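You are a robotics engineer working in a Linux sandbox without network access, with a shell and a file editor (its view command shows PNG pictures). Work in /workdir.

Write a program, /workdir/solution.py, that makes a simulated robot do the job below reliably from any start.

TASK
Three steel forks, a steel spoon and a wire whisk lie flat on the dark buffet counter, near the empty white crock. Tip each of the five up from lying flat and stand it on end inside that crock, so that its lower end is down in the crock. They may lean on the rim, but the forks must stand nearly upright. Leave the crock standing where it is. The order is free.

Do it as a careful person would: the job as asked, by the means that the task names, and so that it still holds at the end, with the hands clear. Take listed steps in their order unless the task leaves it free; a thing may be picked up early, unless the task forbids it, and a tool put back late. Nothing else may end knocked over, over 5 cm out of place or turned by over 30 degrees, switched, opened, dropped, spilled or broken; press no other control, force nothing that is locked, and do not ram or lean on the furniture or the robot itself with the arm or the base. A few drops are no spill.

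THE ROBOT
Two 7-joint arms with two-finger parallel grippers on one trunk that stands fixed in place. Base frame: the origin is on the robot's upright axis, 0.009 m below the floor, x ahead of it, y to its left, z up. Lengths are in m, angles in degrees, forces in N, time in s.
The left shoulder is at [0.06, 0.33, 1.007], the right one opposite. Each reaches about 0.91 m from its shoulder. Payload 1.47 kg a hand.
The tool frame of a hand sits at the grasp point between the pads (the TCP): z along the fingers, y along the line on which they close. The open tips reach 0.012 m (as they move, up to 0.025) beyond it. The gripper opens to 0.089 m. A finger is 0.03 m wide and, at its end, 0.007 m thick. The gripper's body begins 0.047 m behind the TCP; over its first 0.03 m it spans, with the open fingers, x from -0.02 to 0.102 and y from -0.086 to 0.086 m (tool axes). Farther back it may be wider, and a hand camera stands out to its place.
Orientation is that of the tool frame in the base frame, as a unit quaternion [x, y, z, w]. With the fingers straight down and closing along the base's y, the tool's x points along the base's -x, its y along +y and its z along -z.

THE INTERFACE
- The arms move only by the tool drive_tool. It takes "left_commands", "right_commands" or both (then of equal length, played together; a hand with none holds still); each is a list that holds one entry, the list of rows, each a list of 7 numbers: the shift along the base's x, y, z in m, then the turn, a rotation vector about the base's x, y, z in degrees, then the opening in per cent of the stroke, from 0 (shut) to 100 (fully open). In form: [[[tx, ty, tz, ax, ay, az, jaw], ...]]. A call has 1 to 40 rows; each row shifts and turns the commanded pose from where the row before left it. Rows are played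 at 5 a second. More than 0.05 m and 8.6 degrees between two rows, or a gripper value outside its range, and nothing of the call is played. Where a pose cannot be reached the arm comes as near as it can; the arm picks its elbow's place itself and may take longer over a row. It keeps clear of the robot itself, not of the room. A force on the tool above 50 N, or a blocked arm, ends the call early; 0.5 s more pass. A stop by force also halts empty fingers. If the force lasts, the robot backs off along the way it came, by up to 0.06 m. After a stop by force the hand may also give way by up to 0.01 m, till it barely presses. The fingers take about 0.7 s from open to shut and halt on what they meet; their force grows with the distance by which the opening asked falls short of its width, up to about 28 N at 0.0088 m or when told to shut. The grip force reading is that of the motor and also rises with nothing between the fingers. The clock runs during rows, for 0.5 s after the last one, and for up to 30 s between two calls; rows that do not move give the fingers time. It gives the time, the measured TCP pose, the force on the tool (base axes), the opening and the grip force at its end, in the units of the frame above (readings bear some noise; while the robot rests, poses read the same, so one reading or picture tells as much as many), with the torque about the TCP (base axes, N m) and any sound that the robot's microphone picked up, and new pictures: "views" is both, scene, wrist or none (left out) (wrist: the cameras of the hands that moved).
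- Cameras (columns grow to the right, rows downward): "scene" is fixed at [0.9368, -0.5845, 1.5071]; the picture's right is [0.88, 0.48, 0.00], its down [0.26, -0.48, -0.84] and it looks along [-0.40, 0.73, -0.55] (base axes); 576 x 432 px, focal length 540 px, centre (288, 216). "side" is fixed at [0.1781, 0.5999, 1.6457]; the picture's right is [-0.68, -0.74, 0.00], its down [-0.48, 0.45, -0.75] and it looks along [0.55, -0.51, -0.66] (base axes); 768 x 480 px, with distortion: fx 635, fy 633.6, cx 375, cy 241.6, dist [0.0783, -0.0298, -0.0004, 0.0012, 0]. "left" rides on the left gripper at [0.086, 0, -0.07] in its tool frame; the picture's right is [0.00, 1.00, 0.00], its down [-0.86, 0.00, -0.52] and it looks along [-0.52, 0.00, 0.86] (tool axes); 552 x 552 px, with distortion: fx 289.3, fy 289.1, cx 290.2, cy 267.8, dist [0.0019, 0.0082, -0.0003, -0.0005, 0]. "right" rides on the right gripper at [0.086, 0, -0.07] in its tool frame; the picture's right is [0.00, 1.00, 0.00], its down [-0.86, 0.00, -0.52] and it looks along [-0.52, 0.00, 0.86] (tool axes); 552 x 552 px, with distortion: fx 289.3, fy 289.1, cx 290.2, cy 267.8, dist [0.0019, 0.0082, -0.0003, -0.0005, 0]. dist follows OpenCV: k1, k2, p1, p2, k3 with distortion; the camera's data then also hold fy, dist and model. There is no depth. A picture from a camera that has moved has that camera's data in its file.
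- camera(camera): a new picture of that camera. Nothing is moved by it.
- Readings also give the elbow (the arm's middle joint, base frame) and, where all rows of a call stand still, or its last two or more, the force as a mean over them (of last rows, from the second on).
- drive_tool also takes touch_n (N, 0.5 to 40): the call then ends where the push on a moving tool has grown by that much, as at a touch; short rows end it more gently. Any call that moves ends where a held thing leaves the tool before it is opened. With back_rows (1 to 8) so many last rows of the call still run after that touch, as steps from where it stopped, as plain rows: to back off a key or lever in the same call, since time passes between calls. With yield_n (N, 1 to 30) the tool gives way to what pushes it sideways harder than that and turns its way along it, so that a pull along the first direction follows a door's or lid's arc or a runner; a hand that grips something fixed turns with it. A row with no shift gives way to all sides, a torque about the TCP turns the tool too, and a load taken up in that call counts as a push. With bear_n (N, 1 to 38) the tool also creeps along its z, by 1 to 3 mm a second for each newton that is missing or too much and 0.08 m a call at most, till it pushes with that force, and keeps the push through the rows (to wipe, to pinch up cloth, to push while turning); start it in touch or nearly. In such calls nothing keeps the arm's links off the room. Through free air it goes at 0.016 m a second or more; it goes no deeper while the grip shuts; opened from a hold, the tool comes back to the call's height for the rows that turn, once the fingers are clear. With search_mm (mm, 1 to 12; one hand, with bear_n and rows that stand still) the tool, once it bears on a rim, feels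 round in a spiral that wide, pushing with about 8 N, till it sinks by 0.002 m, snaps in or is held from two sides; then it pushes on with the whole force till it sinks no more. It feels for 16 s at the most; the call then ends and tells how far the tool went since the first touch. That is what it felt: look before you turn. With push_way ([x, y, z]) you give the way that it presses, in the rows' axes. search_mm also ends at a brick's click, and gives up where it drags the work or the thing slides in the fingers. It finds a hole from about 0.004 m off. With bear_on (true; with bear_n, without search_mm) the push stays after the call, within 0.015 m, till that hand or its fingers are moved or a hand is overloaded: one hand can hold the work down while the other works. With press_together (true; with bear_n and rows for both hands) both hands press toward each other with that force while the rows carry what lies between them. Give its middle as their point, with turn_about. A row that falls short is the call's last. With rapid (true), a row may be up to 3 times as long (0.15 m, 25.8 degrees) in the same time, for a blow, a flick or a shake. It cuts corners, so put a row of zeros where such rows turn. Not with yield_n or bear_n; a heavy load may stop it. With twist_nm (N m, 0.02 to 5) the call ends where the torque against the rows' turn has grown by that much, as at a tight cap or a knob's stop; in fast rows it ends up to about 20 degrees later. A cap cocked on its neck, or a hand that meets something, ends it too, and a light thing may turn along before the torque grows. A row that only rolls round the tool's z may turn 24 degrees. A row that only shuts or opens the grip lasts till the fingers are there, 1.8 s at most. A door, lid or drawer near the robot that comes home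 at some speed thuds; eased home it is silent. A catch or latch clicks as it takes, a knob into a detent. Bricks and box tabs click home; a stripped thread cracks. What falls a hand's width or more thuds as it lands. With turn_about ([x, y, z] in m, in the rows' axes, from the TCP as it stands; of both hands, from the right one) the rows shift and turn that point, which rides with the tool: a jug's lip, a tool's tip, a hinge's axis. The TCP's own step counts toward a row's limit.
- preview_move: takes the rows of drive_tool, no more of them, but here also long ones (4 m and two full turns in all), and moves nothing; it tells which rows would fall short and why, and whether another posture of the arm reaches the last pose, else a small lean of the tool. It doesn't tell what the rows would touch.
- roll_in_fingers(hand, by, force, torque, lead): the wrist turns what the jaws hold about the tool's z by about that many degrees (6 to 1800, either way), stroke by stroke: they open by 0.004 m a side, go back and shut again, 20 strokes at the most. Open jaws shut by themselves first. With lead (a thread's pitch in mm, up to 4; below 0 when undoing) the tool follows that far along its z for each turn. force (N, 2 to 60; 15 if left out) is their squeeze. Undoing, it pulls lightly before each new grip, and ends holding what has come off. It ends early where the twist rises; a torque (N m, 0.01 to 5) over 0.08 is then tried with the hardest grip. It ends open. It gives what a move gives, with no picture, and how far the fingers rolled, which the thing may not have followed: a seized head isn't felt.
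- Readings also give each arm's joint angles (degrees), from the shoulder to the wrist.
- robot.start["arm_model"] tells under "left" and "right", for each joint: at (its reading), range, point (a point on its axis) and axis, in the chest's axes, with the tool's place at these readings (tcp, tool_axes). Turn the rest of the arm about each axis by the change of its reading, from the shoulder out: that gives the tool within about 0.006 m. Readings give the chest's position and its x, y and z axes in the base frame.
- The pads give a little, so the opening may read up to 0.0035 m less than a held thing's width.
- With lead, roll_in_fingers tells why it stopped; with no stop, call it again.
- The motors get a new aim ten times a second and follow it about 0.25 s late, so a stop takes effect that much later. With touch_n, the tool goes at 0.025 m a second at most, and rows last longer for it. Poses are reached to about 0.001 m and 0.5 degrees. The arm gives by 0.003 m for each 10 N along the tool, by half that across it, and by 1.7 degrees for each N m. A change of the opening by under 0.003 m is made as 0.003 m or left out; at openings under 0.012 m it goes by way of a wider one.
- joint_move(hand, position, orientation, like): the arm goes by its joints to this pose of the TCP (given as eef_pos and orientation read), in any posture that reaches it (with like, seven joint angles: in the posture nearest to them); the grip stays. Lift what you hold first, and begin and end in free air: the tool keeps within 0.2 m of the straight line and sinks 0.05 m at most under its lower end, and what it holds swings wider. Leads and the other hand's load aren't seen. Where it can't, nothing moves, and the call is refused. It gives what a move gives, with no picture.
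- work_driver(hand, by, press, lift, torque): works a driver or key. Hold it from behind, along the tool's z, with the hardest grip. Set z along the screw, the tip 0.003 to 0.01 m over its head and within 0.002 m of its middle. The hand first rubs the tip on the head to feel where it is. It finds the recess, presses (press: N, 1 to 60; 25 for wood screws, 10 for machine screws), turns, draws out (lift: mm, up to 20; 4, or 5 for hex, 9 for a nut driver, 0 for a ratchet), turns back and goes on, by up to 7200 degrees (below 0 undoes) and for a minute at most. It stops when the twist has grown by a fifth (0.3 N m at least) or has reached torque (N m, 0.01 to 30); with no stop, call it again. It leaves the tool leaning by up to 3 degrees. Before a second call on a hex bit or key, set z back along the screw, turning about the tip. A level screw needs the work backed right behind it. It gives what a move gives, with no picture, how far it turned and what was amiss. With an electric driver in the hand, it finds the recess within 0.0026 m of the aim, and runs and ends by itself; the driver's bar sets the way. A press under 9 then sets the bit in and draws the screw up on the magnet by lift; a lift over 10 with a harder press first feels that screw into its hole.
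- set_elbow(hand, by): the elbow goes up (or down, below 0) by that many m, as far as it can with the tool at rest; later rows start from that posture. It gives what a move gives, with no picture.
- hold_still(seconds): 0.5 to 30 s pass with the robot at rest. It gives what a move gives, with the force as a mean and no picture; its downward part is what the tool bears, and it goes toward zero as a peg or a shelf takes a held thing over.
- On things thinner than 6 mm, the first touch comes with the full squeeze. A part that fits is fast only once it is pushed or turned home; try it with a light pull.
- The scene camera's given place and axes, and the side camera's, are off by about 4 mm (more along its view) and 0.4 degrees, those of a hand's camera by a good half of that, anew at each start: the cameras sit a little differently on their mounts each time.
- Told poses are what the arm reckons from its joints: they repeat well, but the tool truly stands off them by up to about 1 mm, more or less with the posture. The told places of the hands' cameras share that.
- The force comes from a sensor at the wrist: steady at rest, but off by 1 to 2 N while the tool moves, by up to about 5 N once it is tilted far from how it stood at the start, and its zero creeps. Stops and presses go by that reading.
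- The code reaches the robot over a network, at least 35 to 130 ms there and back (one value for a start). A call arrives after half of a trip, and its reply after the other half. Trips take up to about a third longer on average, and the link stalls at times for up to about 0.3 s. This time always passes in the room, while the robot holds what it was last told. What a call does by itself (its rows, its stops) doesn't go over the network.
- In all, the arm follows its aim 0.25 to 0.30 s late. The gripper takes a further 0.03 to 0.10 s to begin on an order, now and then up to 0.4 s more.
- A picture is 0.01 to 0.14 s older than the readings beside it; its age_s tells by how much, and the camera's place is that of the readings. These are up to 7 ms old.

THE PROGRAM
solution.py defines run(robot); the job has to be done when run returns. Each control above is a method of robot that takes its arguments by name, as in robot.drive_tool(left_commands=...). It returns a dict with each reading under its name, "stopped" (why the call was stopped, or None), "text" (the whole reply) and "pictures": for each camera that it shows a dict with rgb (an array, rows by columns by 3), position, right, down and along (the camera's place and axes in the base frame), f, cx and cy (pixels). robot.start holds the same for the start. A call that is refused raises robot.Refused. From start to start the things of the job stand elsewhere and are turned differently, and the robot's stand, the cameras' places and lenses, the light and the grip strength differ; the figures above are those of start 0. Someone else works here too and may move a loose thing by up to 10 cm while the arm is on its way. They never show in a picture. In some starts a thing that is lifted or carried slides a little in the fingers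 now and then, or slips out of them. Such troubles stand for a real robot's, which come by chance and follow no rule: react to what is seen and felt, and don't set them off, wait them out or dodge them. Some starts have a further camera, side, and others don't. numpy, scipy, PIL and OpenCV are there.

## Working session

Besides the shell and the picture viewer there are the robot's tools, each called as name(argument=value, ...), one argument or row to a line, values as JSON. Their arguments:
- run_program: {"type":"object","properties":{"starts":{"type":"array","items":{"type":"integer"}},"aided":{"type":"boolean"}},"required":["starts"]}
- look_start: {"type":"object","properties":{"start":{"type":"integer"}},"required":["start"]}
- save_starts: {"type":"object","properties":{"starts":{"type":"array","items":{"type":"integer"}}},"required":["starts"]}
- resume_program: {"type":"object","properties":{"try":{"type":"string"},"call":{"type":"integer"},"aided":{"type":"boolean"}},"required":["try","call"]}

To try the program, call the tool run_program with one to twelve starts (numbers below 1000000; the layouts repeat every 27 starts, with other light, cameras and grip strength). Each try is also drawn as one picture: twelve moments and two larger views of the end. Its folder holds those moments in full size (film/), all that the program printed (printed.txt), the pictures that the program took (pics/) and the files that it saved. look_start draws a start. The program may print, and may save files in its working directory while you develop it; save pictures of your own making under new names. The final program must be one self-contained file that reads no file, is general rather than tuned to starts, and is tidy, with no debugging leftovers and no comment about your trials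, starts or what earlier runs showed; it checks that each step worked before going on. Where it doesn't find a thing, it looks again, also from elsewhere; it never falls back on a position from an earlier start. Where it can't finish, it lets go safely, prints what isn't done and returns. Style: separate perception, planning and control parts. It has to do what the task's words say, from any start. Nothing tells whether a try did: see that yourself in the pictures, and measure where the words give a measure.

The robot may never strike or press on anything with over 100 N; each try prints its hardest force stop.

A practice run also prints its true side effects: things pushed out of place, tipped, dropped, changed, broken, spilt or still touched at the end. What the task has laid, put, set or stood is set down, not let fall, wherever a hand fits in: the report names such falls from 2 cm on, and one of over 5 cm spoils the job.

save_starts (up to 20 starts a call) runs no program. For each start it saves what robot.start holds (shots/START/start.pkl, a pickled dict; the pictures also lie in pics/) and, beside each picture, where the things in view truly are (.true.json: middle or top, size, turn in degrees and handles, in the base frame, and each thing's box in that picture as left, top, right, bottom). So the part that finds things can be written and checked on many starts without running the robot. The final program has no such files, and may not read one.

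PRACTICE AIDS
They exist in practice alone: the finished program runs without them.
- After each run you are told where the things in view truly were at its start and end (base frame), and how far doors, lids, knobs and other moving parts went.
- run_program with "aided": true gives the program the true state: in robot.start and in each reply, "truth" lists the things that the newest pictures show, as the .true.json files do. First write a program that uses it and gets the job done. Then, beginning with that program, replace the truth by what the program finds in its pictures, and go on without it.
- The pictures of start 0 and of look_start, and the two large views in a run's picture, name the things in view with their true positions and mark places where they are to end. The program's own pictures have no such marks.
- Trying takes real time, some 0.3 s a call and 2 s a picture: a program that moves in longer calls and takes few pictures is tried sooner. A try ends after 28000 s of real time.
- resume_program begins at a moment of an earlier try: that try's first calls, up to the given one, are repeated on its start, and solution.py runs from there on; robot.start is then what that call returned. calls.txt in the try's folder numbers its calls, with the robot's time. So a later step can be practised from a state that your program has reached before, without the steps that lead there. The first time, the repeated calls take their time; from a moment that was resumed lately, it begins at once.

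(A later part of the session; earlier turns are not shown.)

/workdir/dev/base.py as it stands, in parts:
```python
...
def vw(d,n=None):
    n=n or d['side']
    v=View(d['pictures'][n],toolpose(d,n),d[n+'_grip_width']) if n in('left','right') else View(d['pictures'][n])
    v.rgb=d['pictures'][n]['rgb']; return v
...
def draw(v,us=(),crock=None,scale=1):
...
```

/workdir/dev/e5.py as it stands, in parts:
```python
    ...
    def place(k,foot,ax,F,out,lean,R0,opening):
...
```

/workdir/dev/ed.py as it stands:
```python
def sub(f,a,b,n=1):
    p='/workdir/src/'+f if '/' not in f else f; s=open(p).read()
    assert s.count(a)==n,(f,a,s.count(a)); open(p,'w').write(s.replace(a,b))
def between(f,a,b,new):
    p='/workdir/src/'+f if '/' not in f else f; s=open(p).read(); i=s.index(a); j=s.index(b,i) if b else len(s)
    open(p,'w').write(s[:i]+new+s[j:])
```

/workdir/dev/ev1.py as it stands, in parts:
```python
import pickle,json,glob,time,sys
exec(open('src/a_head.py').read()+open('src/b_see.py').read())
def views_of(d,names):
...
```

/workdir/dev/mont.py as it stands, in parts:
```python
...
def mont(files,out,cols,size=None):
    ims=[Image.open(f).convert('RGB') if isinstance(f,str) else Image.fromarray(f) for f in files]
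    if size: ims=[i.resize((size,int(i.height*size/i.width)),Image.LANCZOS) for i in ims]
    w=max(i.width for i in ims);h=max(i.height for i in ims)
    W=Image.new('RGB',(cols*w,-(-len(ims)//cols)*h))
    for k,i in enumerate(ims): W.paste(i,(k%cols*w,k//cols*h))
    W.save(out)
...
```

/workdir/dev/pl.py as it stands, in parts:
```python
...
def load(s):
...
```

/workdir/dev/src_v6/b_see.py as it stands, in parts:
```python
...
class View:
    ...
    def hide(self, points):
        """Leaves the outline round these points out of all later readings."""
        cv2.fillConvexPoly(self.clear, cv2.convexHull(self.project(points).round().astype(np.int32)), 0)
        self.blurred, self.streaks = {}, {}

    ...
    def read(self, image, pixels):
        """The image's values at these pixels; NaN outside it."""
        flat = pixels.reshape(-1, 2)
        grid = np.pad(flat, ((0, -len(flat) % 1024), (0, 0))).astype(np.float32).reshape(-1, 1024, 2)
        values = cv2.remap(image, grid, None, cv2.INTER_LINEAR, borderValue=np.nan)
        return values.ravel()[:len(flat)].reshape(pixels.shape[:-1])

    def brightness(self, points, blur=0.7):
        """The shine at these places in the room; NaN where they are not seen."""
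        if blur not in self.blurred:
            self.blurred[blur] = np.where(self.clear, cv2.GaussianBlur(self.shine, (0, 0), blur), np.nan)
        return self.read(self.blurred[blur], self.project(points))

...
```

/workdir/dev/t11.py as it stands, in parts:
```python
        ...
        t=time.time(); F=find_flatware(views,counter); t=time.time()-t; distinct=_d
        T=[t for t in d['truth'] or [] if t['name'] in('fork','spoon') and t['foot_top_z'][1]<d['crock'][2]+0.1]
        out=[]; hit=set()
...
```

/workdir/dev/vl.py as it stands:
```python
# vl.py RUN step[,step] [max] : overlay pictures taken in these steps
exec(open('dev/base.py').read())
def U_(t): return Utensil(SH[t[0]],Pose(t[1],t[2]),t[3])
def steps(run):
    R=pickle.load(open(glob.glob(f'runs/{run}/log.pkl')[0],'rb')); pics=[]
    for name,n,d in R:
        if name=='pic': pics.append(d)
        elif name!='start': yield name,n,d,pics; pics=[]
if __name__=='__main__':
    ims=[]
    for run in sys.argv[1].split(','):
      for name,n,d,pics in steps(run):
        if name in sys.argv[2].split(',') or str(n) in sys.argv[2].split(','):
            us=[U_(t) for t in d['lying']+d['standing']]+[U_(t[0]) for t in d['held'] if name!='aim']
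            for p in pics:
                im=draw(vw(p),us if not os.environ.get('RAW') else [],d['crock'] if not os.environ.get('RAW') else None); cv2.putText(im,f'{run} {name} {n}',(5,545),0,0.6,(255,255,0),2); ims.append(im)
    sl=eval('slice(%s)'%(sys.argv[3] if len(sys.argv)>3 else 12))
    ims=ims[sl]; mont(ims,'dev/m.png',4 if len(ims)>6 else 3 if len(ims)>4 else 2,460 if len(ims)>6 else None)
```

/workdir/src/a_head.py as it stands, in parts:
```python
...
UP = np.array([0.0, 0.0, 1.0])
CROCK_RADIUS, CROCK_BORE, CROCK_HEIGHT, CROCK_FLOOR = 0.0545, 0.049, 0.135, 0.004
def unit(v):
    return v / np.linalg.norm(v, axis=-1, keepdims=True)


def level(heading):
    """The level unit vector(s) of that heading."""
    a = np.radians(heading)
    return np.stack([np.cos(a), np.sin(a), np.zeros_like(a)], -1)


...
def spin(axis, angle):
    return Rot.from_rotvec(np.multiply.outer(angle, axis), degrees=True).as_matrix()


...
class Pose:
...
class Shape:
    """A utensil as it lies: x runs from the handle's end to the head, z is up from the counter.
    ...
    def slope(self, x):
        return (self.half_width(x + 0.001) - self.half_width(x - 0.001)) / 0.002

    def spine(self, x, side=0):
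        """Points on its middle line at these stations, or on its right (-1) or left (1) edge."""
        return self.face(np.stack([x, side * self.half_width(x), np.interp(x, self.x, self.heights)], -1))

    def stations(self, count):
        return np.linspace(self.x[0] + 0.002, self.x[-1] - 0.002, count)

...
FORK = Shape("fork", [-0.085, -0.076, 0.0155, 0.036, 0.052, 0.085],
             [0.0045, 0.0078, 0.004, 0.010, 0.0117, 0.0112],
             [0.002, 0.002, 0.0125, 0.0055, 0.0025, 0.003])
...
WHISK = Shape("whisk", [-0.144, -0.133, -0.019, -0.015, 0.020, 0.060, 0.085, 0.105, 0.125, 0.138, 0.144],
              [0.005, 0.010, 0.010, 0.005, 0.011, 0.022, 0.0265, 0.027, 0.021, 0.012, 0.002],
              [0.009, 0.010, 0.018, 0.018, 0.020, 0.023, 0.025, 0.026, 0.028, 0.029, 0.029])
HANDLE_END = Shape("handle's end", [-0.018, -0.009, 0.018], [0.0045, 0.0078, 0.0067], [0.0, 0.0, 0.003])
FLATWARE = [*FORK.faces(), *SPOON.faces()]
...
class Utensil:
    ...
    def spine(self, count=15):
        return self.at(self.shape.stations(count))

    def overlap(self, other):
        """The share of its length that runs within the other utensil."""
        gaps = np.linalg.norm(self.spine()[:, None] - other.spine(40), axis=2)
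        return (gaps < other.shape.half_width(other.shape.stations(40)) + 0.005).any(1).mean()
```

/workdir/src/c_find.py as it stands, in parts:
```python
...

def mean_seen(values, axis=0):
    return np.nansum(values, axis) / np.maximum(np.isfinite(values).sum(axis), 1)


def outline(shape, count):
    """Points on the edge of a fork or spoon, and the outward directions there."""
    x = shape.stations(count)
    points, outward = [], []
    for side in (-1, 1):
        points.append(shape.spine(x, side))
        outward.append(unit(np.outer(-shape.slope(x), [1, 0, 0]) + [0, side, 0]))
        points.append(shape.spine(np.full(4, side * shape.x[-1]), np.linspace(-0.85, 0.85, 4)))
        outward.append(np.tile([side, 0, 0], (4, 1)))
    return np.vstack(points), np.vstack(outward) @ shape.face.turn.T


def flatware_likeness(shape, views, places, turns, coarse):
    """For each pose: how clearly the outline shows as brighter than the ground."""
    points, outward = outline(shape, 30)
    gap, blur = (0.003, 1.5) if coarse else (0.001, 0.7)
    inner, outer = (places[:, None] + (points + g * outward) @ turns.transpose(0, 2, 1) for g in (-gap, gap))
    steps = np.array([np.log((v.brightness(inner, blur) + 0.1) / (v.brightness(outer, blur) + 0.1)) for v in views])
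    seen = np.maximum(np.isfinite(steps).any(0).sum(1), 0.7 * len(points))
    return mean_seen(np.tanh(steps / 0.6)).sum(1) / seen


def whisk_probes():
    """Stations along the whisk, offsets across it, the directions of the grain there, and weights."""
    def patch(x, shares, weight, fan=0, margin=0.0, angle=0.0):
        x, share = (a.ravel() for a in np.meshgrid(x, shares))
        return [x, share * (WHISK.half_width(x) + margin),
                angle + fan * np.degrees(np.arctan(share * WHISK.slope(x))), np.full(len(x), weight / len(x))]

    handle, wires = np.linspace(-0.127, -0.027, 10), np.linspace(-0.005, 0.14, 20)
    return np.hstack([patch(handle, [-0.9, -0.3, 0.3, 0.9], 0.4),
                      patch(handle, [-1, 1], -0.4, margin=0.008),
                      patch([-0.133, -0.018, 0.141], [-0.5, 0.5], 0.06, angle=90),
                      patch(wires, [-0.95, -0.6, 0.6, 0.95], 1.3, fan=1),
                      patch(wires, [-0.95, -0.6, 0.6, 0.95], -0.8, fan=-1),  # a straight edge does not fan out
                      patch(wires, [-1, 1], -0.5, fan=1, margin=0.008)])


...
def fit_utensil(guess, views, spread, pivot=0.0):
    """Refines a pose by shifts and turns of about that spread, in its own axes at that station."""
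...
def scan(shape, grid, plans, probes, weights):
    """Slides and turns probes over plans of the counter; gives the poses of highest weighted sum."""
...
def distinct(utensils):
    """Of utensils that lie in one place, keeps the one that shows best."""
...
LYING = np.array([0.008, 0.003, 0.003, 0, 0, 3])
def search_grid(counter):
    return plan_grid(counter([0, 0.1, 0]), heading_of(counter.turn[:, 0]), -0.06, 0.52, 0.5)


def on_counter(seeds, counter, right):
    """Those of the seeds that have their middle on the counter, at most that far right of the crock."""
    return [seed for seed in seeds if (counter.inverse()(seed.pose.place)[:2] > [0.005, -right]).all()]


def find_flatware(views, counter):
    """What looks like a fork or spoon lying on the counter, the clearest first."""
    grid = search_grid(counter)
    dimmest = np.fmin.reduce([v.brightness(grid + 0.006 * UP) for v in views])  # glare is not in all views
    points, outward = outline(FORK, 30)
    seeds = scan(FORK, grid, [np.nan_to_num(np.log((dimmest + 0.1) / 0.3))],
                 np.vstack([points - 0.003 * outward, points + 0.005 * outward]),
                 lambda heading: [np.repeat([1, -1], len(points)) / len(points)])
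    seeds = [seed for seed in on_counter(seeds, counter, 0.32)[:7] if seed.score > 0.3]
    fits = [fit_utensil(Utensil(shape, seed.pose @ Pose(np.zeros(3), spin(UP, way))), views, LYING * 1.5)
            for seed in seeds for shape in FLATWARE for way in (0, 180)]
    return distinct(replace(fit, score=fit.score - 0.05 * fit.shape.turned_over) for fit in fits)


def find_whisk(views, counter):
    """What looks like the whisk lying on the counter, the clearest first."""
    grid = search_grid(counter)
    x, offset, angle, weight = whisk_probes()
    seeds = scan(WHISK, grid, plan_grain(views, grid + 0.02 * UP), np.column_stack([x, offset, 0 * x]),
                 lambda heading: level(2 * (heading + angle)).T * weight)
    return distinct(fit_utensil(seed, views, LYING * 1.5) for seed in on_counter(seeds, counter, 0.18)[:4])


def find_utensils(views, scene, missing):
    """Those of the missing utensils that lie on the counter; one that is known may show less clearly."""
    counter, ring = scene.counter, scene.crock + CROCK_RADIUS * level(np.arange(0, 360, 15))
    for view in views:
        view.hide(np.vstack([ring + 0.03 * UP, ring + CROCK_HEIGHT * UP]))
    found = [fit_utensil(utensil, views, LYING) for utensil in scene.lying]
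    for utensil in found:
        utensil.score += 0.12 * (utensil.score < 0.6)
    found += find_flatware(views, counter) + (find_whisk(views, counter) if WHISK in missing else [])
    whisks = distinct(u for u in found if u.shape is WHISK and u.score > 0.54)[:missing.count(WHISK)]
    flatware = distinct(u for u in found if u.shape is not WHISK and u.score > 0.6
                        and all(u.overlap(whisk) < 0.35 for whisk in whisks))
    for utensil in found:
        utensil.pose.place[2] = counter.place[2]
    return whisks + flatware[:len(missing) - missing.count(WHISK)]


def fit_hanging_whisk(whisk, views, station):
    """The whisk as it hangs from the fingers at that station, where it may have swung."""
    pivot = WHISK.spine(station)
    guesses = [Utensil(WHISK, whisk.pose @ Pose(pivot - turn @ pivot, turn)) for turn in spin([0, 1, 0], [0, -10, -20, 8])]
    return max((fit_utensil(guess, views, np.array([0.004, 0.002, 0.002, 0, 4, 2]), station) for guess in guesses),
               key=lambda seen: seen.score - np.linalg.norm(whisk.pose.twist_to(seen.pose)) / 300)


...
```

View /workdir/dev/m.png

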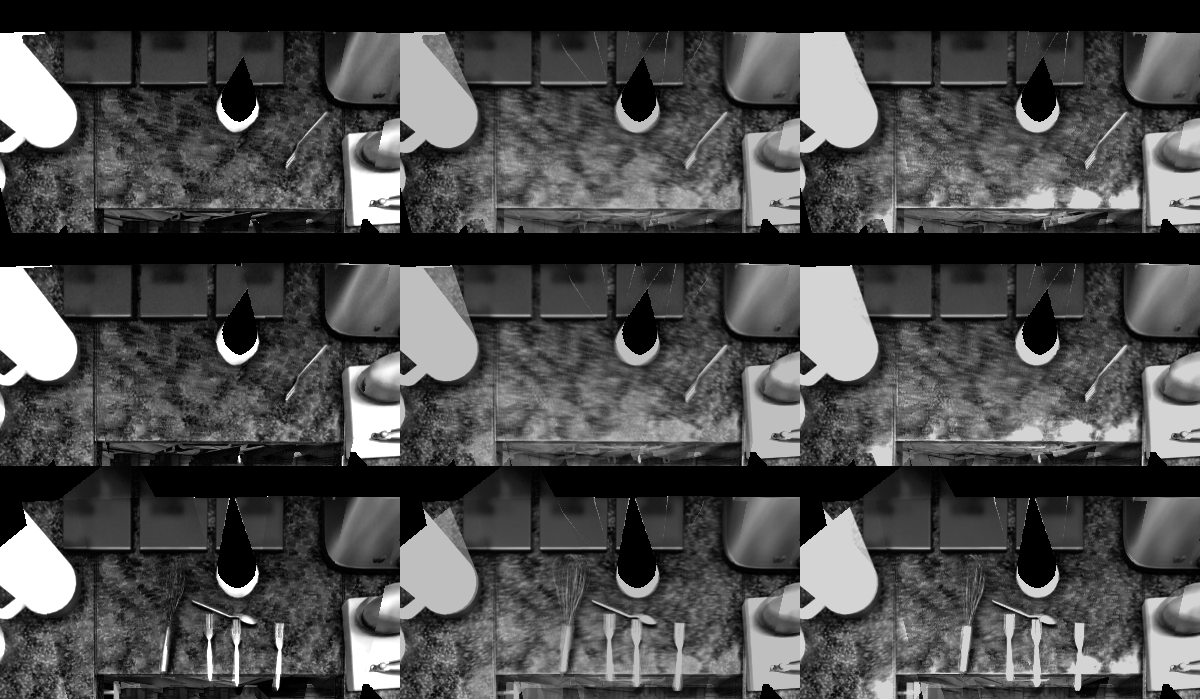

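```bash
cd /workdir && f() { sed -n $2p runs/039_start$1/printed.txt | sed 's/ q \[[^]]*\]//; s/stopped in row \([0-9]*\) ([a-z]* hand): the force on.*/TOUCH \1/' | cut -c1-170; }; f 1032 373,382; f 1032 464,477; n=$(grep -n 'came down on something' runs/039_start1035/printed.txt | head -1 | cut -d: -f1); f 1035 $((n-26)),$n | grep -v -E 'joint|views'; export OMP_NUM_THREADS=1 OPENBLAS_NUM_THREADS=1; python3 - <<'E'
import sys; sys.argv=['x']
exec(open('dev/vl.py').read().split("if __name__")[0])
ims=[]
for run,ns in (('039_start1032',(297,320,349)),('039_start1035',(144,162,198))):
    for name,n,d,pics in steps(run):
        if name=='aim' and n in ns: ims.append(draw(vw(pics[0]),[U_(t) for t in d['lying'] if t[0]=='whisk']))
mont(ims,'dev/m.png',3,460)
E
```

```text
      293 drive l {} t 541.5 [0.6086, -0.0223, 1.0662] F [0.0, -0.1, -0.5] w 0.0888  
      295 drive l {} t 545.9 [0.837, 0.3092, 0.9319] F [0.4, -0.3, 0.0] w 0.0888  
      296 drive l {'views': 'wrist'} t 546.8 [0.8371, 0.3093, 0.9316] F [0.3, -0.1, -0.5] w 0.0888  
      297 drive l {} t 548.6 [0.8372, 0.3087, 0.9319] F [0.2, -0.3, -0.4] w 0.0396  
      298 drive l {'touch_n': 3} t 549.4 [0.8364, 0.3075, 0.9302] F [0.4, -0.4, -0.1] w 0.0396  
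      299 drive l {} t 551.0 [0.8365, 0.3072, 0.9298] F [0.3, -0.4, -0.2] w 0.0  
      300 drive l {} t 552.2 [0.8357, 0.308, 0.9332] F [0.3, 0.2, 0.1] w 0.0  
      301 drive l {} t 553.9 [0.8356, 0.3075, 0.9332] F [0.0, -0.5, 0.0] w 0.0399  
      302 drive l {} t 554.8 [0.8351, 0.3081, 0.939] F [0.3, -0.1, -0.2] w 0.0399  
Looking again: the fingers missed the whisk
      381 drive l {'views': 'wrist'} t 719.8 [0.8566, 0.3331, 0.9379] F [0.0, -0.1, -0.4] w 0.0888  
      382 drive l {} t 721.6 [0.8566, 0.3331, 0.9379] F [-0.1, -0.1, -0.4] w 0.0403  
      383 drive l {'touch_n': 3} t 725.0 [0.8553, 0.3286, 0.8795] F [0.2, 0.0, 0.4] w 0.0403  TOUCH 5
      384 drive l {} t 725.8 [0.8553, 0.3285, 0.8826] F [0.1, 0.0, -0.2] w 0.0403  
      385 drive l {} t 727.5 [0.8553, 0.3284, 0.8826] F [0.5, -0.1, -0.2] w 0.0208  
      0      > wh [0.887, 0.374, 0.878] y53 t32
      386 drive l {} t 728.7 [0.8546, 0.3285, 0.8857] F [0.3, 0.0, -1.3] w 0.0208  
      0      > wh [0.886, 0.374, 0.881] y53 t32
      387 drive l {} t 730.1 [0.8557, 0.3288, 0.9127] F [0.0, 0.1, -1.3] w 0.0208  
      0      > wh [0.887, 0.374, 0.908] y53 t32
# pick w [0.889, 0.371, 0.846] 54 s0.69 aim 0.88 st -0.050 w 0.0208 [ 2 -3  0] t32
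      389 drive l {} t 732.1 [0.7537, 0.3527, 0.9251] F [0.2, 0.4, -0.3] w 0.0  stopped in row 6 (left hand): the held thing left the tool; the commanded pose is now the 
      0      > wh [0.86, 0.371, 0.879] y43 t3
Looking again: stopped in row 6 (left hand): the held thing left the tool; the commanded pose is now the measured one
      0      > cu [0.797, 0.261, 0.91] y6 t0; wh [0.738, 0.32, 0.916] y-136 t30
      128 drive l {} t 230.1 [0.7881, 0.3453, 1.159] F [-5.3, -1.4, 0.9] w 0.0654  
      0      > wh [0.7, 0.342, 0.865] y-135 t72
# DROP whisk foot [24.  9. 13.] lean 5 toward -20 [([16, 10, 2], 72)]
Looking again: dropped for practice
      131 drive l {} t 235.0 [0.4493, 0.3295, 1.2768] F [-4.1, -0.7, 1.3] w 0.0889  
# survey crock [0.801  0.261  0.8421] edge 0.25 6 w [0.714, 0.343, 0.842] -137 s0.60 | f [0.627, 0.154, 0.842] 18 s0.87 | f [0.622, 0.243, 0.842] 6 s0.86 | f [0.615, 0.31
      141 drive l {} t 256.4 [0.5074, -0.0067, 1.0623] F [-3.9, -0.6, 0.8] w 0.0407  
      143 drive l {} t 260.4 [0.7296, 0.3587, 0.9419] F [-6.2, -0.6, 4.6] w 0.041  
      0      > cu [0.803, 0.263, 0.91] y3 t0; sp [0.826, 0.235, 0.93] y116 t81
      145 drive l {'touch_n': 3} t 262.4 [0.7295, 0.3592, 0.9412] F [-3.5, -1.0, 0.4] w 0.041  TOUCH 2
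      0      > sp [0.823, 0.232, 0.93] y100 t80
      146 drive l {} t 263.7 [0.7292, 0.3593, 0.9809] F [-3.2, -1.5, 0.5] w 0.0407  
      0      > sp [0.82, 0.23, 0.929] y90 t80
Looking again: the fingers came down on something
```

View /workdir/dev/m.png

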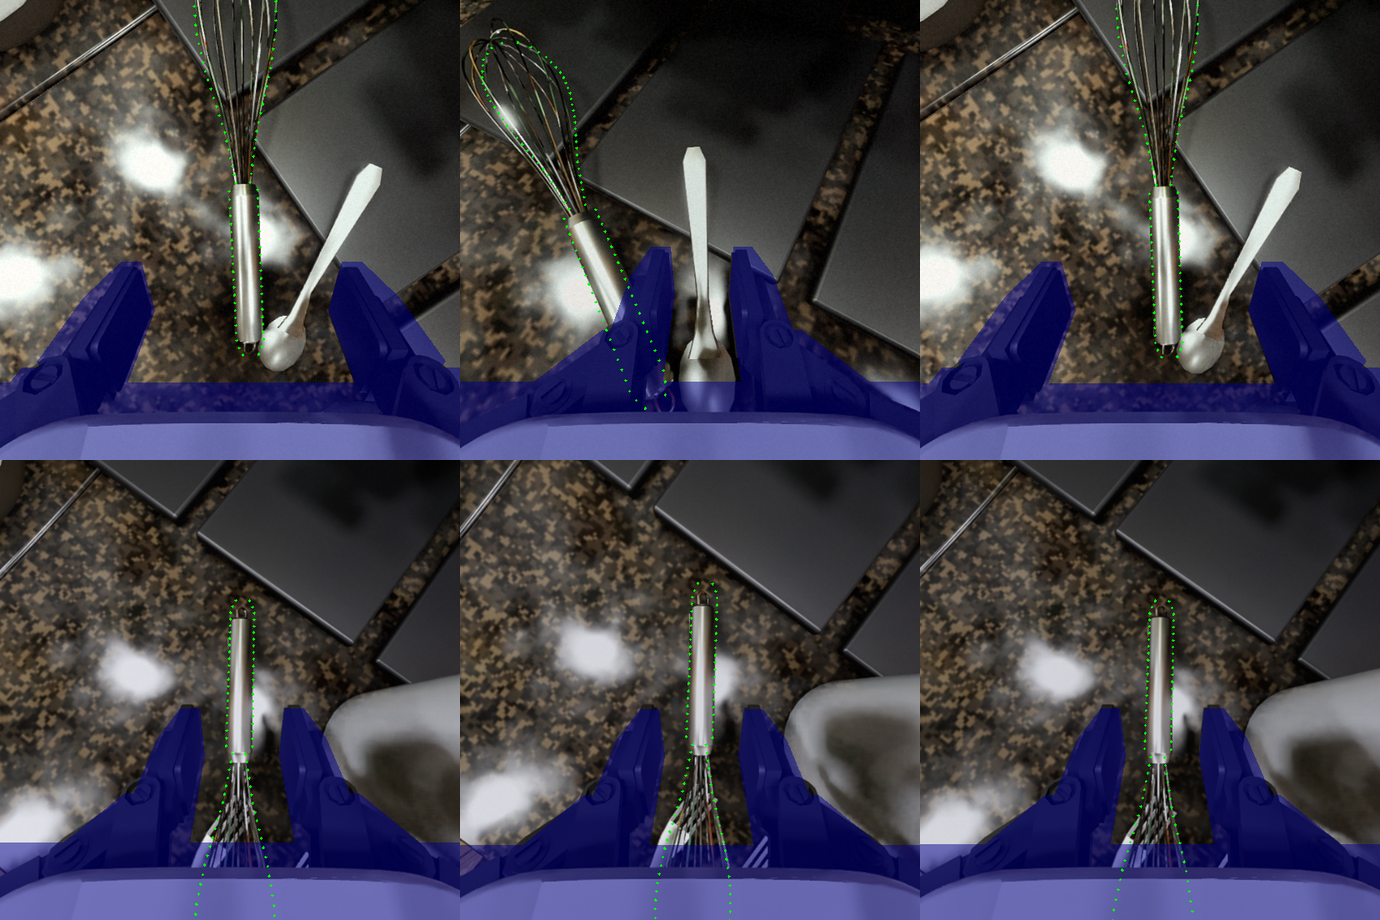

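```bash
cd /workdir && sed -n 374,381p runs/039_start1032/printed.txt | cut -c1-200; sed -n 429,436p runs/039_start1032/printed.txt | cut -c1-200;  sed -n 464,467p runs/039_start1032/printed.txt | cut -c1-200; sed -n 296,304p runs/039_start1032/calls.txt | cut -c1-300; cat dev/st.py; python3 - <<'E'
import pickle
R=pickle.load(open('/workdir/runs/039_start1032/log.pkl','rb'))
print(R[0][2]['arm_model']['left']['range'])
for n,c,r in R:
    if n=='pic' and c==296: print(r['text'][:1500])
E
```

```text
      295 drive l {} t 545.9 [0.837, 0.3092, 0.9319] F [0.4, -0.3, 0.0] w 0.0888 q [11, 66, -8, 28, -20, 71, 64]  
      296 drive l {'views': 'wrist'} t 546.8 [0.8371, 0.3093, 0.9316] F [0.3, -0.1, -0.5] w 0.0888 q [11, 66, -8, 28, -20, 71, 64]  
      297 drive l {} t 548.6 [0.8372, 0.3087, 0.9319] F [0.2, -0.3, -0.4] w 0.0396 q [11, 67, -9, 27, -19, 72, 64]  
      298 drive l {'touch_n': 3} t 549.4 [0.8364, 0.3075, 0.9302] F [0.4, -0.4, -0.1] w 0.0396 q [11, 69, -10, 23, -17, 73, 64]  
      299 drive l {} t 551.0 [0.8365, 0.3072, 0.9298] F [0.3, -0.4, -0.2] w 0.0 q [11, 69, -10, 24, -17, 73, 64]  
      300 drive l {} t 552.2 [0.8357, 0.308, 0.9332] F [0.3, 0.2, 0.1] w 0.0 q [11, 68, -11, 25, -17, 73, 64]  
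      301 drive l {} t 553.9 [0.8356, 0.3075, 0.9332] F [0.0, -0.5, 0.0] w 0.0399 q [11, 68, -11, 25, -17, 73, 64]  
      302 drive l {} t 554.8 [0.8351, 0.3081, 0.939] F [0.3, -0.1, -0.2] w 0.0399 q [11, 70, -11, 21, -16, 75, 64]  
      347 drive l {} t 652.4 [0.8376, 0.3111, 0.9315] F [0.1, 0.5, 0.3] w 0.0888 q [10, 67, -6, 27, -21, 72, 65]  
      348 drive l {'views': 'wrist'} t 653.2 [0.8379, 0.3102, 0.9316] F [0.1, -0.1, 0.0] w 0.0888 q [10, 67, -6, 27, -21, 71, 65]  
      349 drive l {} t 655.0 [0.8379, 0.3102, 0.9318] F [0.0, 0.0, -0.3] w 0.0399 q [10, 67, -6, 27, -21, 71, 65]  
      350 drive l {'touch_n': 3} t 655.8 [0.8365, 0.3085, 0.93] F [0.0, 0.1, 0.0] w 0.0399 q [11, 65, -7, 31, -22, 70, 66]  
      351 drive l {} t 657.5 [0.8362, 0.3085, 0.9292] F [0.0, 0.2, -0.1] w 0.0 q [11, 65, -7, 30, -22, 70, 66]  
      352 drive l {} t 658.7 [0.8367, 0.3085, 0.9336] F [0.1, -0.1, -0.3] w 0.0 q [10, 70, -6, 22, -22, 74, 64]  
      353 drive l {} t 660.3 [0.8367, 0.3085, 0.9334] F [0.1, -0.1, -0.2] w 0.0399 q [10, 70, -6, 22, -22, 74, 64]  
      354 drive l {} t 661.1 [0.8356, 0.3085, 0.9404] F [0.2, 0.1, -0.5] w 0.0399 q [11, 68, -8, 24, -20, 74, 64]  
      381 drive l {'views': 'wrist'} t 719.8 [0.8566, 0.3331, 0.9379] F [0.0, -0.1, -0.4] w 0.0888 q [7, 52, -7, 57, -17, 44, 69]  
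      382 drive l {} t 721.6 [0.8566, 0.3331, 0.9379] F [-0.1, -0.1, -0.4] w 0.0403 q [7, 52, -7, 57, -17, 44, 69]  
      383 drive l {'touch_n': 3} t 725.0 [0.8553, 0.3286, 0.8795] F [0.2, 0.0, 0.4] w 0.0403 q [8, 56, -9, 60, -17, 39, 74]  stopped in row 5 (left hand): the force on the tool changed by as much as w
      384 drive l {} t 725.8 [0.8553, 0.3285, 0.8826] F [0.1, 0.0, -0.2] w 0.0403 q [8, 55, -9, 60, -17, 39, 74]  
296 546.8 s drive_tool
297 548.6 s drive_tool
298 549.4 s drive_tool
299 551.0 s drive_tool
300 552.2 s drive_tool
301 553.9 s drive_tool
302 554.8 s drive_tool
303 557.0 s joint_move
304 559.5 s joint_move
# stress test of the planner with disturbed layouts, routes included
exec(open('dev/pl.py').read().split("if __name__")[0])
def way(P,q,poses,balls,like=None):
    poses=[p for p in poses if P.roomy(carried(balls,p))] or poses[:1]
    for p in poses:
        g=P.posture_for([p],*((q,) if like is None else (like,SAME_POSTURE)))
        w=None if g is None else next(P.routes(q,g,balls),None)
        if w is not None: P.q3=max(P.q3,np.abs(w[:,2]).max()); return g
    raise KeyError
def at(P,q,p): return P.arm.descend(q[None],p.place,p.turn,20)[0][0]
def sim2(P):
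    sc=P.scene; q=P.arm.postures(sc.counter.place+0.22*UP,tool_turn(P.outward,45))[0]; out=[]; fails=0
    for step in range(20):
        if not sc.lying or fails>2: break
        t=time.time(); P.variety=2*fails; s=P.next_step(q); P.q3=0
        if not s: out.append('NONE:'+''.join(u.shape.name[0] for u in sc.lying)); fails+=1; continue
        u,g,laid=s; what='aim'
        try:
            q=way(P,q,[g.tool.moved(HOVER*UP)],hand_balls(g.opening),g.posture); sc.lying.remove(u)
            q1=at(P,q,g.tool.moved((0.004 if g.by_wires else 0.03)*UP))
            if laid and laid.dragged:
                u.pose=u.pose.moved(laid.tool.place-g.tool.place); sc.lying.append(u); out.append('drag'); q=laid.posture
            elif laid:
                what='lay'; q=way(P,q1,[laid.tool.moved(0.03*UP)],laid.balls(),laid.posture); q=at(P,q,laid.tool.moved(HOVER*UP))
                u.pose=laid.tool@laid.held.pose; sc.lying.append(u); out.append(u.shape.name[0])
            else:
                I=P.insertion(g,q1); what='tip'
                q1=way(P,q1,P.tipping_poses(g,heading_of(I.way_in[0].turn[:,2])),g.balls(),I.posture); what='over'
                q1=way(P,q1,I.way_in[:1],g.balls(),I.posture); sc.standing.append(I.standing); q=at(P,q1,I.way_out[-1]); what='peer'
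                for l in(0.07,-0.07): q=way(P,q,P.peering_poses(l),hand_balls(0.088))
                out.append(f'C{np.degrees(np.arcsin(g.tool.turn[2,1])):.0f}' if g.by_wires else u.shape.name[0].upper())
                if P.dbg[-1] or (u.shape is WHISK and not 40<P.dbg[0]<50): out[-1]+=str(P.dbg)
            fails=0
        except KeyError:
            out.append('NOWAY:'+u.shape.name[0]+what); fails+=1
            if u not in sc.lying and what!='peer': sc.lying.append(u)
        if P.q3>0.8: out[-1]+=f'<q3 {np.degrees(P.q3):.0f}>'
        if time.time()-t>12: out[-1]+=f'({time.time()-t:.0f}s)'
    return out
def disturbed(s):
    P=load(s%27); R=np.random.default_rng(s); sc=P.scene; txt=''
    if s>=27:
      for u in [sc.lying[1],sc.lying[R.choice([0,2,3,4])]]:
        old=u.pose
        for _ in range(100):
            u.pose=Pose(old.place+R.uniform(0.04,0.1)*level(R.uniform(0,360)),spin(UP,R.uniform(-180,180) if s%2 else R.uniform(-15,15))@old.turn)
            b=utensil_balls(u)
            if sc.counter.inverse()(u.pose.place)[0]>0.035 and P.around(u).gap(b,False)>0.012 and sc.room(b)>0 and ((b[:,:3]-sc.crock)@sc.counter.turn)[:,0].max()<0.07: break
        else: u.pose=old
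        txt+=f"{u.shape.name[0]}{np.round(100*sc.counter.inverse()(u.pose.place)[:2]).astype(int)}{wrap(heading_of(u.pose.turn[:,0])-P.outward):.0f} "
    return P,txt
if __name__=='__main__':
    for s in map(int,sys.argv[1:]):
        P,txt=disturbed(s); print(s,txt,*sim2(P),flush=True)
[[-175.0, 175.0], [-116.0, 118.0], [-175.0, 175.0], [-3.0, 181.0], [-175.0, 175.0], [-95.0, 178.0], [-175.0, 175.0]]
time: 546.8
left_eef_pos: [0.8371, 0.3093, 0.9316]
left_orientation: [0.87, 0.419, 0.233, -0.114]
left_force: [0.3, -0.1, -0.5]
left_mean force: [0.28, -0.18, -0.3]
left_moment: [0.05, 0.0, 0.02]
left_grip_width: 0.0888
left_finger_force: 0.1
left_joint angles: [10.7, 66.4, -8.0, 28.0, -19.6, 71.2, 63.9]
left_elbow: [0.346, 0.2841, 1.0772]
right_eef_pos: [0.5467, -0.3162, 1.2684]
right_orientation: [0.714, 0.449, 0.456, -0.285]
right_force: [-0.7, 0.7, 1.7]
right_mean force: [-0.7, 0.72, 1.8]
right_moment: [-0.28, 0.07, -0.13]
right_grip_width: 0.0888
right_finger_force: 0.0
right_joint angles: [-18.5, -8.0, -6.3, 99.4, 64.2, 88.4, -91.0]
right_elbow: [0.069, -0.3388, 1.3039]
left joints allow a turn about the tool's z of: [240.0, -110.0]
chest position: [0.0001, -0.0, 1.007]
chest axes: [[1.0, 0.0, 0.0], [0.0, 1.0, 0.0], [0.0, 0.0, 1.0]]
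```

```bash
cd /workdir && python3 - <<'E'
import glob,re
out=[]
for f in sorted(glob.glob('runs/02[4-9]_*/printed.txt')+glob.glob('runs/039_*/printed.txt')):
    q=[(eval(m[2])[3],m[1]) for l in open(f) for m in [re.match(r' +(\d+) drive .* q (\[.*?\])',l)] if m]
    if q: out.append(f"{f[5:8]}_{f.split('start')[1].split('/')[0]}:{min(q)[0]}")
print(' '.join(out))
E
cat dev/pl.py | head -30
```

```text
024_1:26 024_12:62 024_14:45 024_3:40 024_4:24 024_9:41 025_111:39 025_119:55 025_120:22 025_121:31 025_123:64 025_125:31 025_126:60 025_127:98 026_127:61 026_128:61 026_129:40 026_130:35 026_131:26 026_132:42 026_133:47 026_134:40 027_116:37 027_129:62 027_134:29 028_134:60 029_1000:31 029_1001:34 029_1002:40 029_1003:40 029_1004:39 029_1005:38 029_1006:45 029_1007:18 029_1008:30 029_1020:30 039_1030:40 039_1031:30 039_1032:21 039_1034:31 039_1035:20 039_1047:34
exec(open('dev/base.py').read())
def load(s):
    d=pickle.load(open(f'shots/{s}/start.pkl','rb')); T={}
    for f in glob.glob(f'shots/{s}/pics/*.true.json'):
        for t in json.load(open(f))['things']: T[(t['name'],tuple(t.get('centre',())))]=t
    T=list(T.values()); C,U=truths(T)
    h=[-3,-3,-3,-2,-39,-5,-4,7,-47,6,-4,5,-3,-3,-51,6,6,6,4,6,6,-4,-5,-1,-4,6,0][s%27]
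    k=min((Kinematics(d,n) for n in('left','right')),key=lambda k:np.linalg.norm(k.shoulder-C))
    U.sort(key=lambda u:[SPOON,WHISK,FORK].index(u.shape))
    return Planner(k,Scene(Pose(C-0.25*level(h),spin(UP,h)),C,U,[],np.array([[9,9,9,0.1]])))
def gd(P,g):
    x=g.tool.turn[:,0]
    return f'hd {wrap(heading_of(x)-P.outward):.0f} tl {np.degrees(np.arcsin(x[2])):.0f} j7 {np.degrees(g.posture[6]):.0f}'
def sim(P,verbose=True):
    sc=P.scene; near=P.arm.postures(sc.counter.place+0.22*UP,tool_turn(P.outward,45))[0]; out=[]
    for step in range(20):
        if not sc.lying: break
        t=time.time(); act=None
        first=[u for u in sc.lying if u.shape is sc.lying[0].shape]
        for kind,us in (('s',first),('t',sc.lying),('s',sc.lying[len(first):])):
            for u in us:
                if kind=='s': act=P.end_grasp(u,near)
                elif u in first or (u.shape is not WHISK and not P.overhangs(u)): act=P.transfer(u,near)
                if act: break
            if act: break
        if not act: out.append('NONE '+' '.join(u.shape.name for u in sc.lying)); break
        if kind=='t':
            old=u.pose; u.pose=act[1].tool@act[1].held.pose
            out.append(f'{u.shape.name[0]}[{gd(P,act[0])} > {np.degrees(act[1].posture[6]):.0f} d{np.linalg.norm(old.place-u.pose.place):.2f}]' if verbose else f'{u.shape.name[0]}>{np.linalg.norm(old.place-u.pose.place)*100:.0f}')
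        else:
```

```bash
cd /workdir && cat > /tmp/e2.py <<'E'
exec(open('/workdir/dev/ed.py').read())
sub('a_head.py','''        """The share of its length that runs within the other utensil."""
        gaps = np.linalg.norm(self.spine()[:, None] - other.spine(40), axis=2)
''','''        """The share of its length that runs within the other utensil, seen from above."""
        gaps = cdist(self.spine()[:, :2], other.spine(40)[:, :2])
''')
sub('a_head.py','''HANDLE_END = Shape("handle's end", [-0.018, -0.009, 0.018], [0.0045, 0.0078, 0.0067], [0.0, 0.0, 0.003])''',
 '''HANDLE_END = Shape("handle's end", [-0.084, -0.075, -0.048], [0.0045, 0.0078, 0.0067], [0.002, 0.002, 0.005])''')
between('c_find.py','def outline(','def whisk_probes','''def outline(shape, count):
    """Points on the edge of a fork or spoon, and the outward directions there."""
    x = shape.stations(count)
    points, outward = [], []
    for side, end in ((-1, shape.x[0]), (1, shape.x[-1])):
        points += [shape.spine(x, side), shape.spine(np.full(4, end), np.linspace(-0.85, 0.85, 4))]
        outward += [unit(np.outer(-shape.slope(x), [1, 0, 0]) + [0, side, 0]), np.tile([side, 0, 0], (4, 1))]
    return np.vstack(points), np.vstack(outward) @ shape.face.turn.T


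def flatware_likeness(shape, views, places, turns, coarse):
    """For each pose: how clearly the outline shows as brighter than the ground, in views that face it."""
    points, outward = outline(shape, 30)
    gap, blur = (0.003, 1.5) if coarse else (0.001, 0.7)
    inner, outer = (places[:, None] + (points + g * outward) @ turns.transpose(0, 2, 1) for g in (-gap, gap))
    steps = np.array([np.log((v.brightness(inner, blur) + 0.1) / (v.brightness(outer, blur) + 0.1)) for v in views])
    facing = np.square([(turns @ shape.face.turn[:, 2] * unit(places - v.origin)).sum(1) for v in views])
    seen = np.maximum(np.isfinite(steps).any(0).sum(1), 0.7 * len(points))
    return mean_seen(np.tanh(steps / 0.6), facing[..., None]).sum(1) / seen


''')
between('c_find.py','def mean_seen','def outline(','''def mean_seen(values, weights=1):
    """The mean over those views that see each place."""
    return np.nansum(values * weights, 0) / ((np.isfinite(values) * weights).sum(0) + 1e-9)


''')
between('c_find.py','def find_flatware','def find_whisk','''def find_flatware(views, counter):
    """Forks and spoons on each of their faces, fitted to the bright streaks on the counter."""
    grid = search_grid(counter)
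    dimmest = np.fmin.reduce([v.brightness(grid + 0.007 * UP) for v in views])  # glare is not in all views
    streaks = ndimage.white_tophat(np.log(np.nan_to_num(dimmest, nan=1.0) + 0.1), 15)
    points, outward = outline(FORK, 30)
    seeds = scan(FORK, grid, [streaks * np.isfinite(dimmest)], np.vstack([points - 0.003 * outward, points + 0.005 * outward]),
                 lambda heading: [np.repeat([1, -1], len(points)) / len(points)])
    fits = [fit_utensil(Utensil(shape, seed.pose @ Pose(np.zeros(3), spin(UP, way))), views, LYING * 1.5)
            for seed in on_counter(seeds, counter, 0.32)[:8] for shape in FLATWARE for way in (0, 180)]
    return [replace(fit, score=fit.score - 0.03 * fit.shape.turned_over) for fit in fits]


''')
between('c_find.py','def find_utensils','def fit_hanging_whisk','''def find_utensils(views, scene, missing):
    """Those of the missing utensils that lie on the counter; one that is known may show less clearly."""
    counter, ring = scene.counter, scene.crock + CROCK_RADIUS * level(np.arange(0, 360, 15))
    for view in views:
        view.hide(np.vstack([ring + 0.03 * UP, ring + CROCK_HEIGHT * UP]))
    known = [fit_utensil(utensil, views, LYING) for utensil in scene.lying]
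    new = find_flatware(views, counter) + (find_whisk(views, counter) if WHISK in missing else [])
    found, missing = [], list(missing)
    for utensil in sorted(known + new, key=lambda u: (u.shape is not WHISK, -u.score)):
        clear = utensil.score > (0.45 if utensil in known else 0.54)
        if clear and utensil.shape in missing and all(utensil.overlap(other) < 0.35 for other in found):
            utensil.pose.place[2] = counter.place[2]
            found.append(utensil)
            missing.remove(utensil.shape)
    return found


''')
E
python3 /tmp/e2.py; python3 - <<'E'
s=open('/workdir/dev/t11.py').read()
i=s.index("        ALL=[]"); j=s.index("        T=[t for")
s=s[:i]+"        t=time.time(); ALL=find_flatware(views,counter); t=time.time()-t; F=[u for u in distinct(ALL) if u.score>0.42]\n"+s[j:]
open('/workdir/dev/t11.py','w').write(s)
E
export OMP_NUM_THREADS=1 OPENBLAS_NUM_THREADS=1; (python3 dev/t11.py 039_start1047:178,332,377,399 039_start1035:302,362,381,399 039_start1034 > /tmp/a.txt &  python3 dev/t11.py 039_start1030:115,162,192,241,293,313 039_start1032:292,315,344,401 039_start1031 > /tmp/b.txt; wait); cat /tmp/a.txt /tmp/b.txt
```

```text
1047 178 0 10s ok81(10) ok77(10) <f125 d0 fE63 sE50 sN47 fN45>
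1047 178 5 10s ok73(13) ok73(8) MISS f125
1047 332 0 10s <f125 d0 fE62 sE51 sN46 fN46>
1047 332 5 10s <f125 d-0 fE43 sE36 sN35 sO32>
1047 377 0 10s <f125 d0 fE59 sE49 sN44 fN44>
1047 377 5 10s xsN44@[1, 35] MISS f125
1047 399 0 10s <f125 d0 fE63 sE51 sN47 fN46>
1047 399 5 10s  MISS f125
1035 302 0 10s ok85(10) <f125 d0 fE82 fN71 sE67 sN61>
1035 362 0 10s <f125 d0 fE83 fN71 sE66 sN61>
1035 381 0 10s <f125 d1 fE83 fN71 sE67 sN61>
1035 399 0 10s <f125 d0 fE81 fN73 sE66 sN60>
1034 22 0 11s ok86(10) ok84(13) ok80(8) ok74(8) xsE53@[10, 25]
1034 60 0 10s ok80(7) <s6 d-2 sN78 fN70 fE66 sE65> ok75(8) ok69(14) xsE53@[10, 25]
1034 124 0 10s ok84(13) ok78(7) ok75(8) xsE57@[12, 21]
1034 149 0 10s ok83(9) ok81(9) ok79(9) xfN66@[19, 29]
1034 204 0 10s ok84(14) ok80(8) ok75(8)
1034 204 5 10s ok88(11) ok71(11) ok66(8) xfE47@[41, 3]
1034 267 0 10s ok79(8) ok75(9)
1034 267 5 10s ok71(10) ok65(7) xfN52@[41, 3]
1034 411 0 10s ok73(10)
1034 411 5 10s ok54(1)
1034 474 0 10s 
1034 474 5 10s 
1034 496 0 10s 
1034 496 5 10s 
1034 519 0 10s 
1034 519 5 10s 
1034 542 0 10s 
1034 542 5 10s 
1034 564 0 8s 
1034 564 5 10s 
1030 115 0 10s ok87(11) ok84(17) ok79(7) xsN57@[9, 18] <s145 d0 sE55 fO48 sO48 sN43>
1030 115 5 10s ok85(12) ok72(6) xfN66@[9, 18] ok64(4) <s145 d0 sE53 sO41 fO40 fN34>
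1030 162 0 10s ok90(14) ok86(8) ok83(11) xfN55@[9, 18] <s145 d-0 sE54 fO49 sO46 sN43>
1030 162 5 10s ok88(4) ok80(9) ok77(12) xfE52@[1, 18] <s145 d0 sE49 fO41 sN39 sO38>
1030 192 0 10s ok83(5) ok82(17) ok68(4) <s176 d-6 sO64 sE63 sN62 fO61>
1030 241 0 10s ok89(14) ok78(6) ok72(4) <s176 d-7 sO62 fO60 sN58 sE58>
1030 241 5 10s ok87(5) ok72(8) ok64(0) <s176 d-2 sN61 fN60 sO58 sE57>
1030 293 0 10s ok82(11) ok81(12) <s174 d-9 sO74 sE72 sN64 fO64> xsN68@[19, 7]
1030 313 0 10s ok89(14) <s174 d-8 sE76 sO74 sN64 fO64> ok76(11) xsN67@[19, 7]
1032 292 0 10s ok88(12) ok82(13) ok75(10) xsE62@[24, 18] <s171 d-6 sE61 fO57 sN57 fE55>
1032 292 5 10s ok83(9) ok78(12) ok67(7) <s171 d-3 fN64 sE63 sN62 fO61> xsN59@[27, 21] xfO53@[3, 40]
1032 315 0 9s ok81(13) ok79(11) ok77(13) <s171 d-3 sN63 fN62 sE60 sO57> xfN62@[27, 21]
1032 344 0 10s ok88(12) ok81(13) ok75(11) <s171 d-8 sE63 fO58 sN57 fN55> xsE62@[24, 18]
1032 344 5 10s ok84(9) ok79(14) <s171 d-5 sE63 fO61 fN60 sN60> ok59(2) xsO56@[24, 17]
1032 401 0 9s ok81(11) ok79(10) ok77(13) xfN68@[24, 22] <s171 d-8 sE64 sN63 fN62 fE60>
1031 22 0 10s ok85(11) ok81(8) ok81(6) ok76(6) xsE44@[24, 27]
1031 111 0 9s ok85(10) ok82(8) ok81(7)
1031 152 0 10s ok82(8) ok81(7) <f11 d6 fN76 fE71 sE64 sN63>
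```

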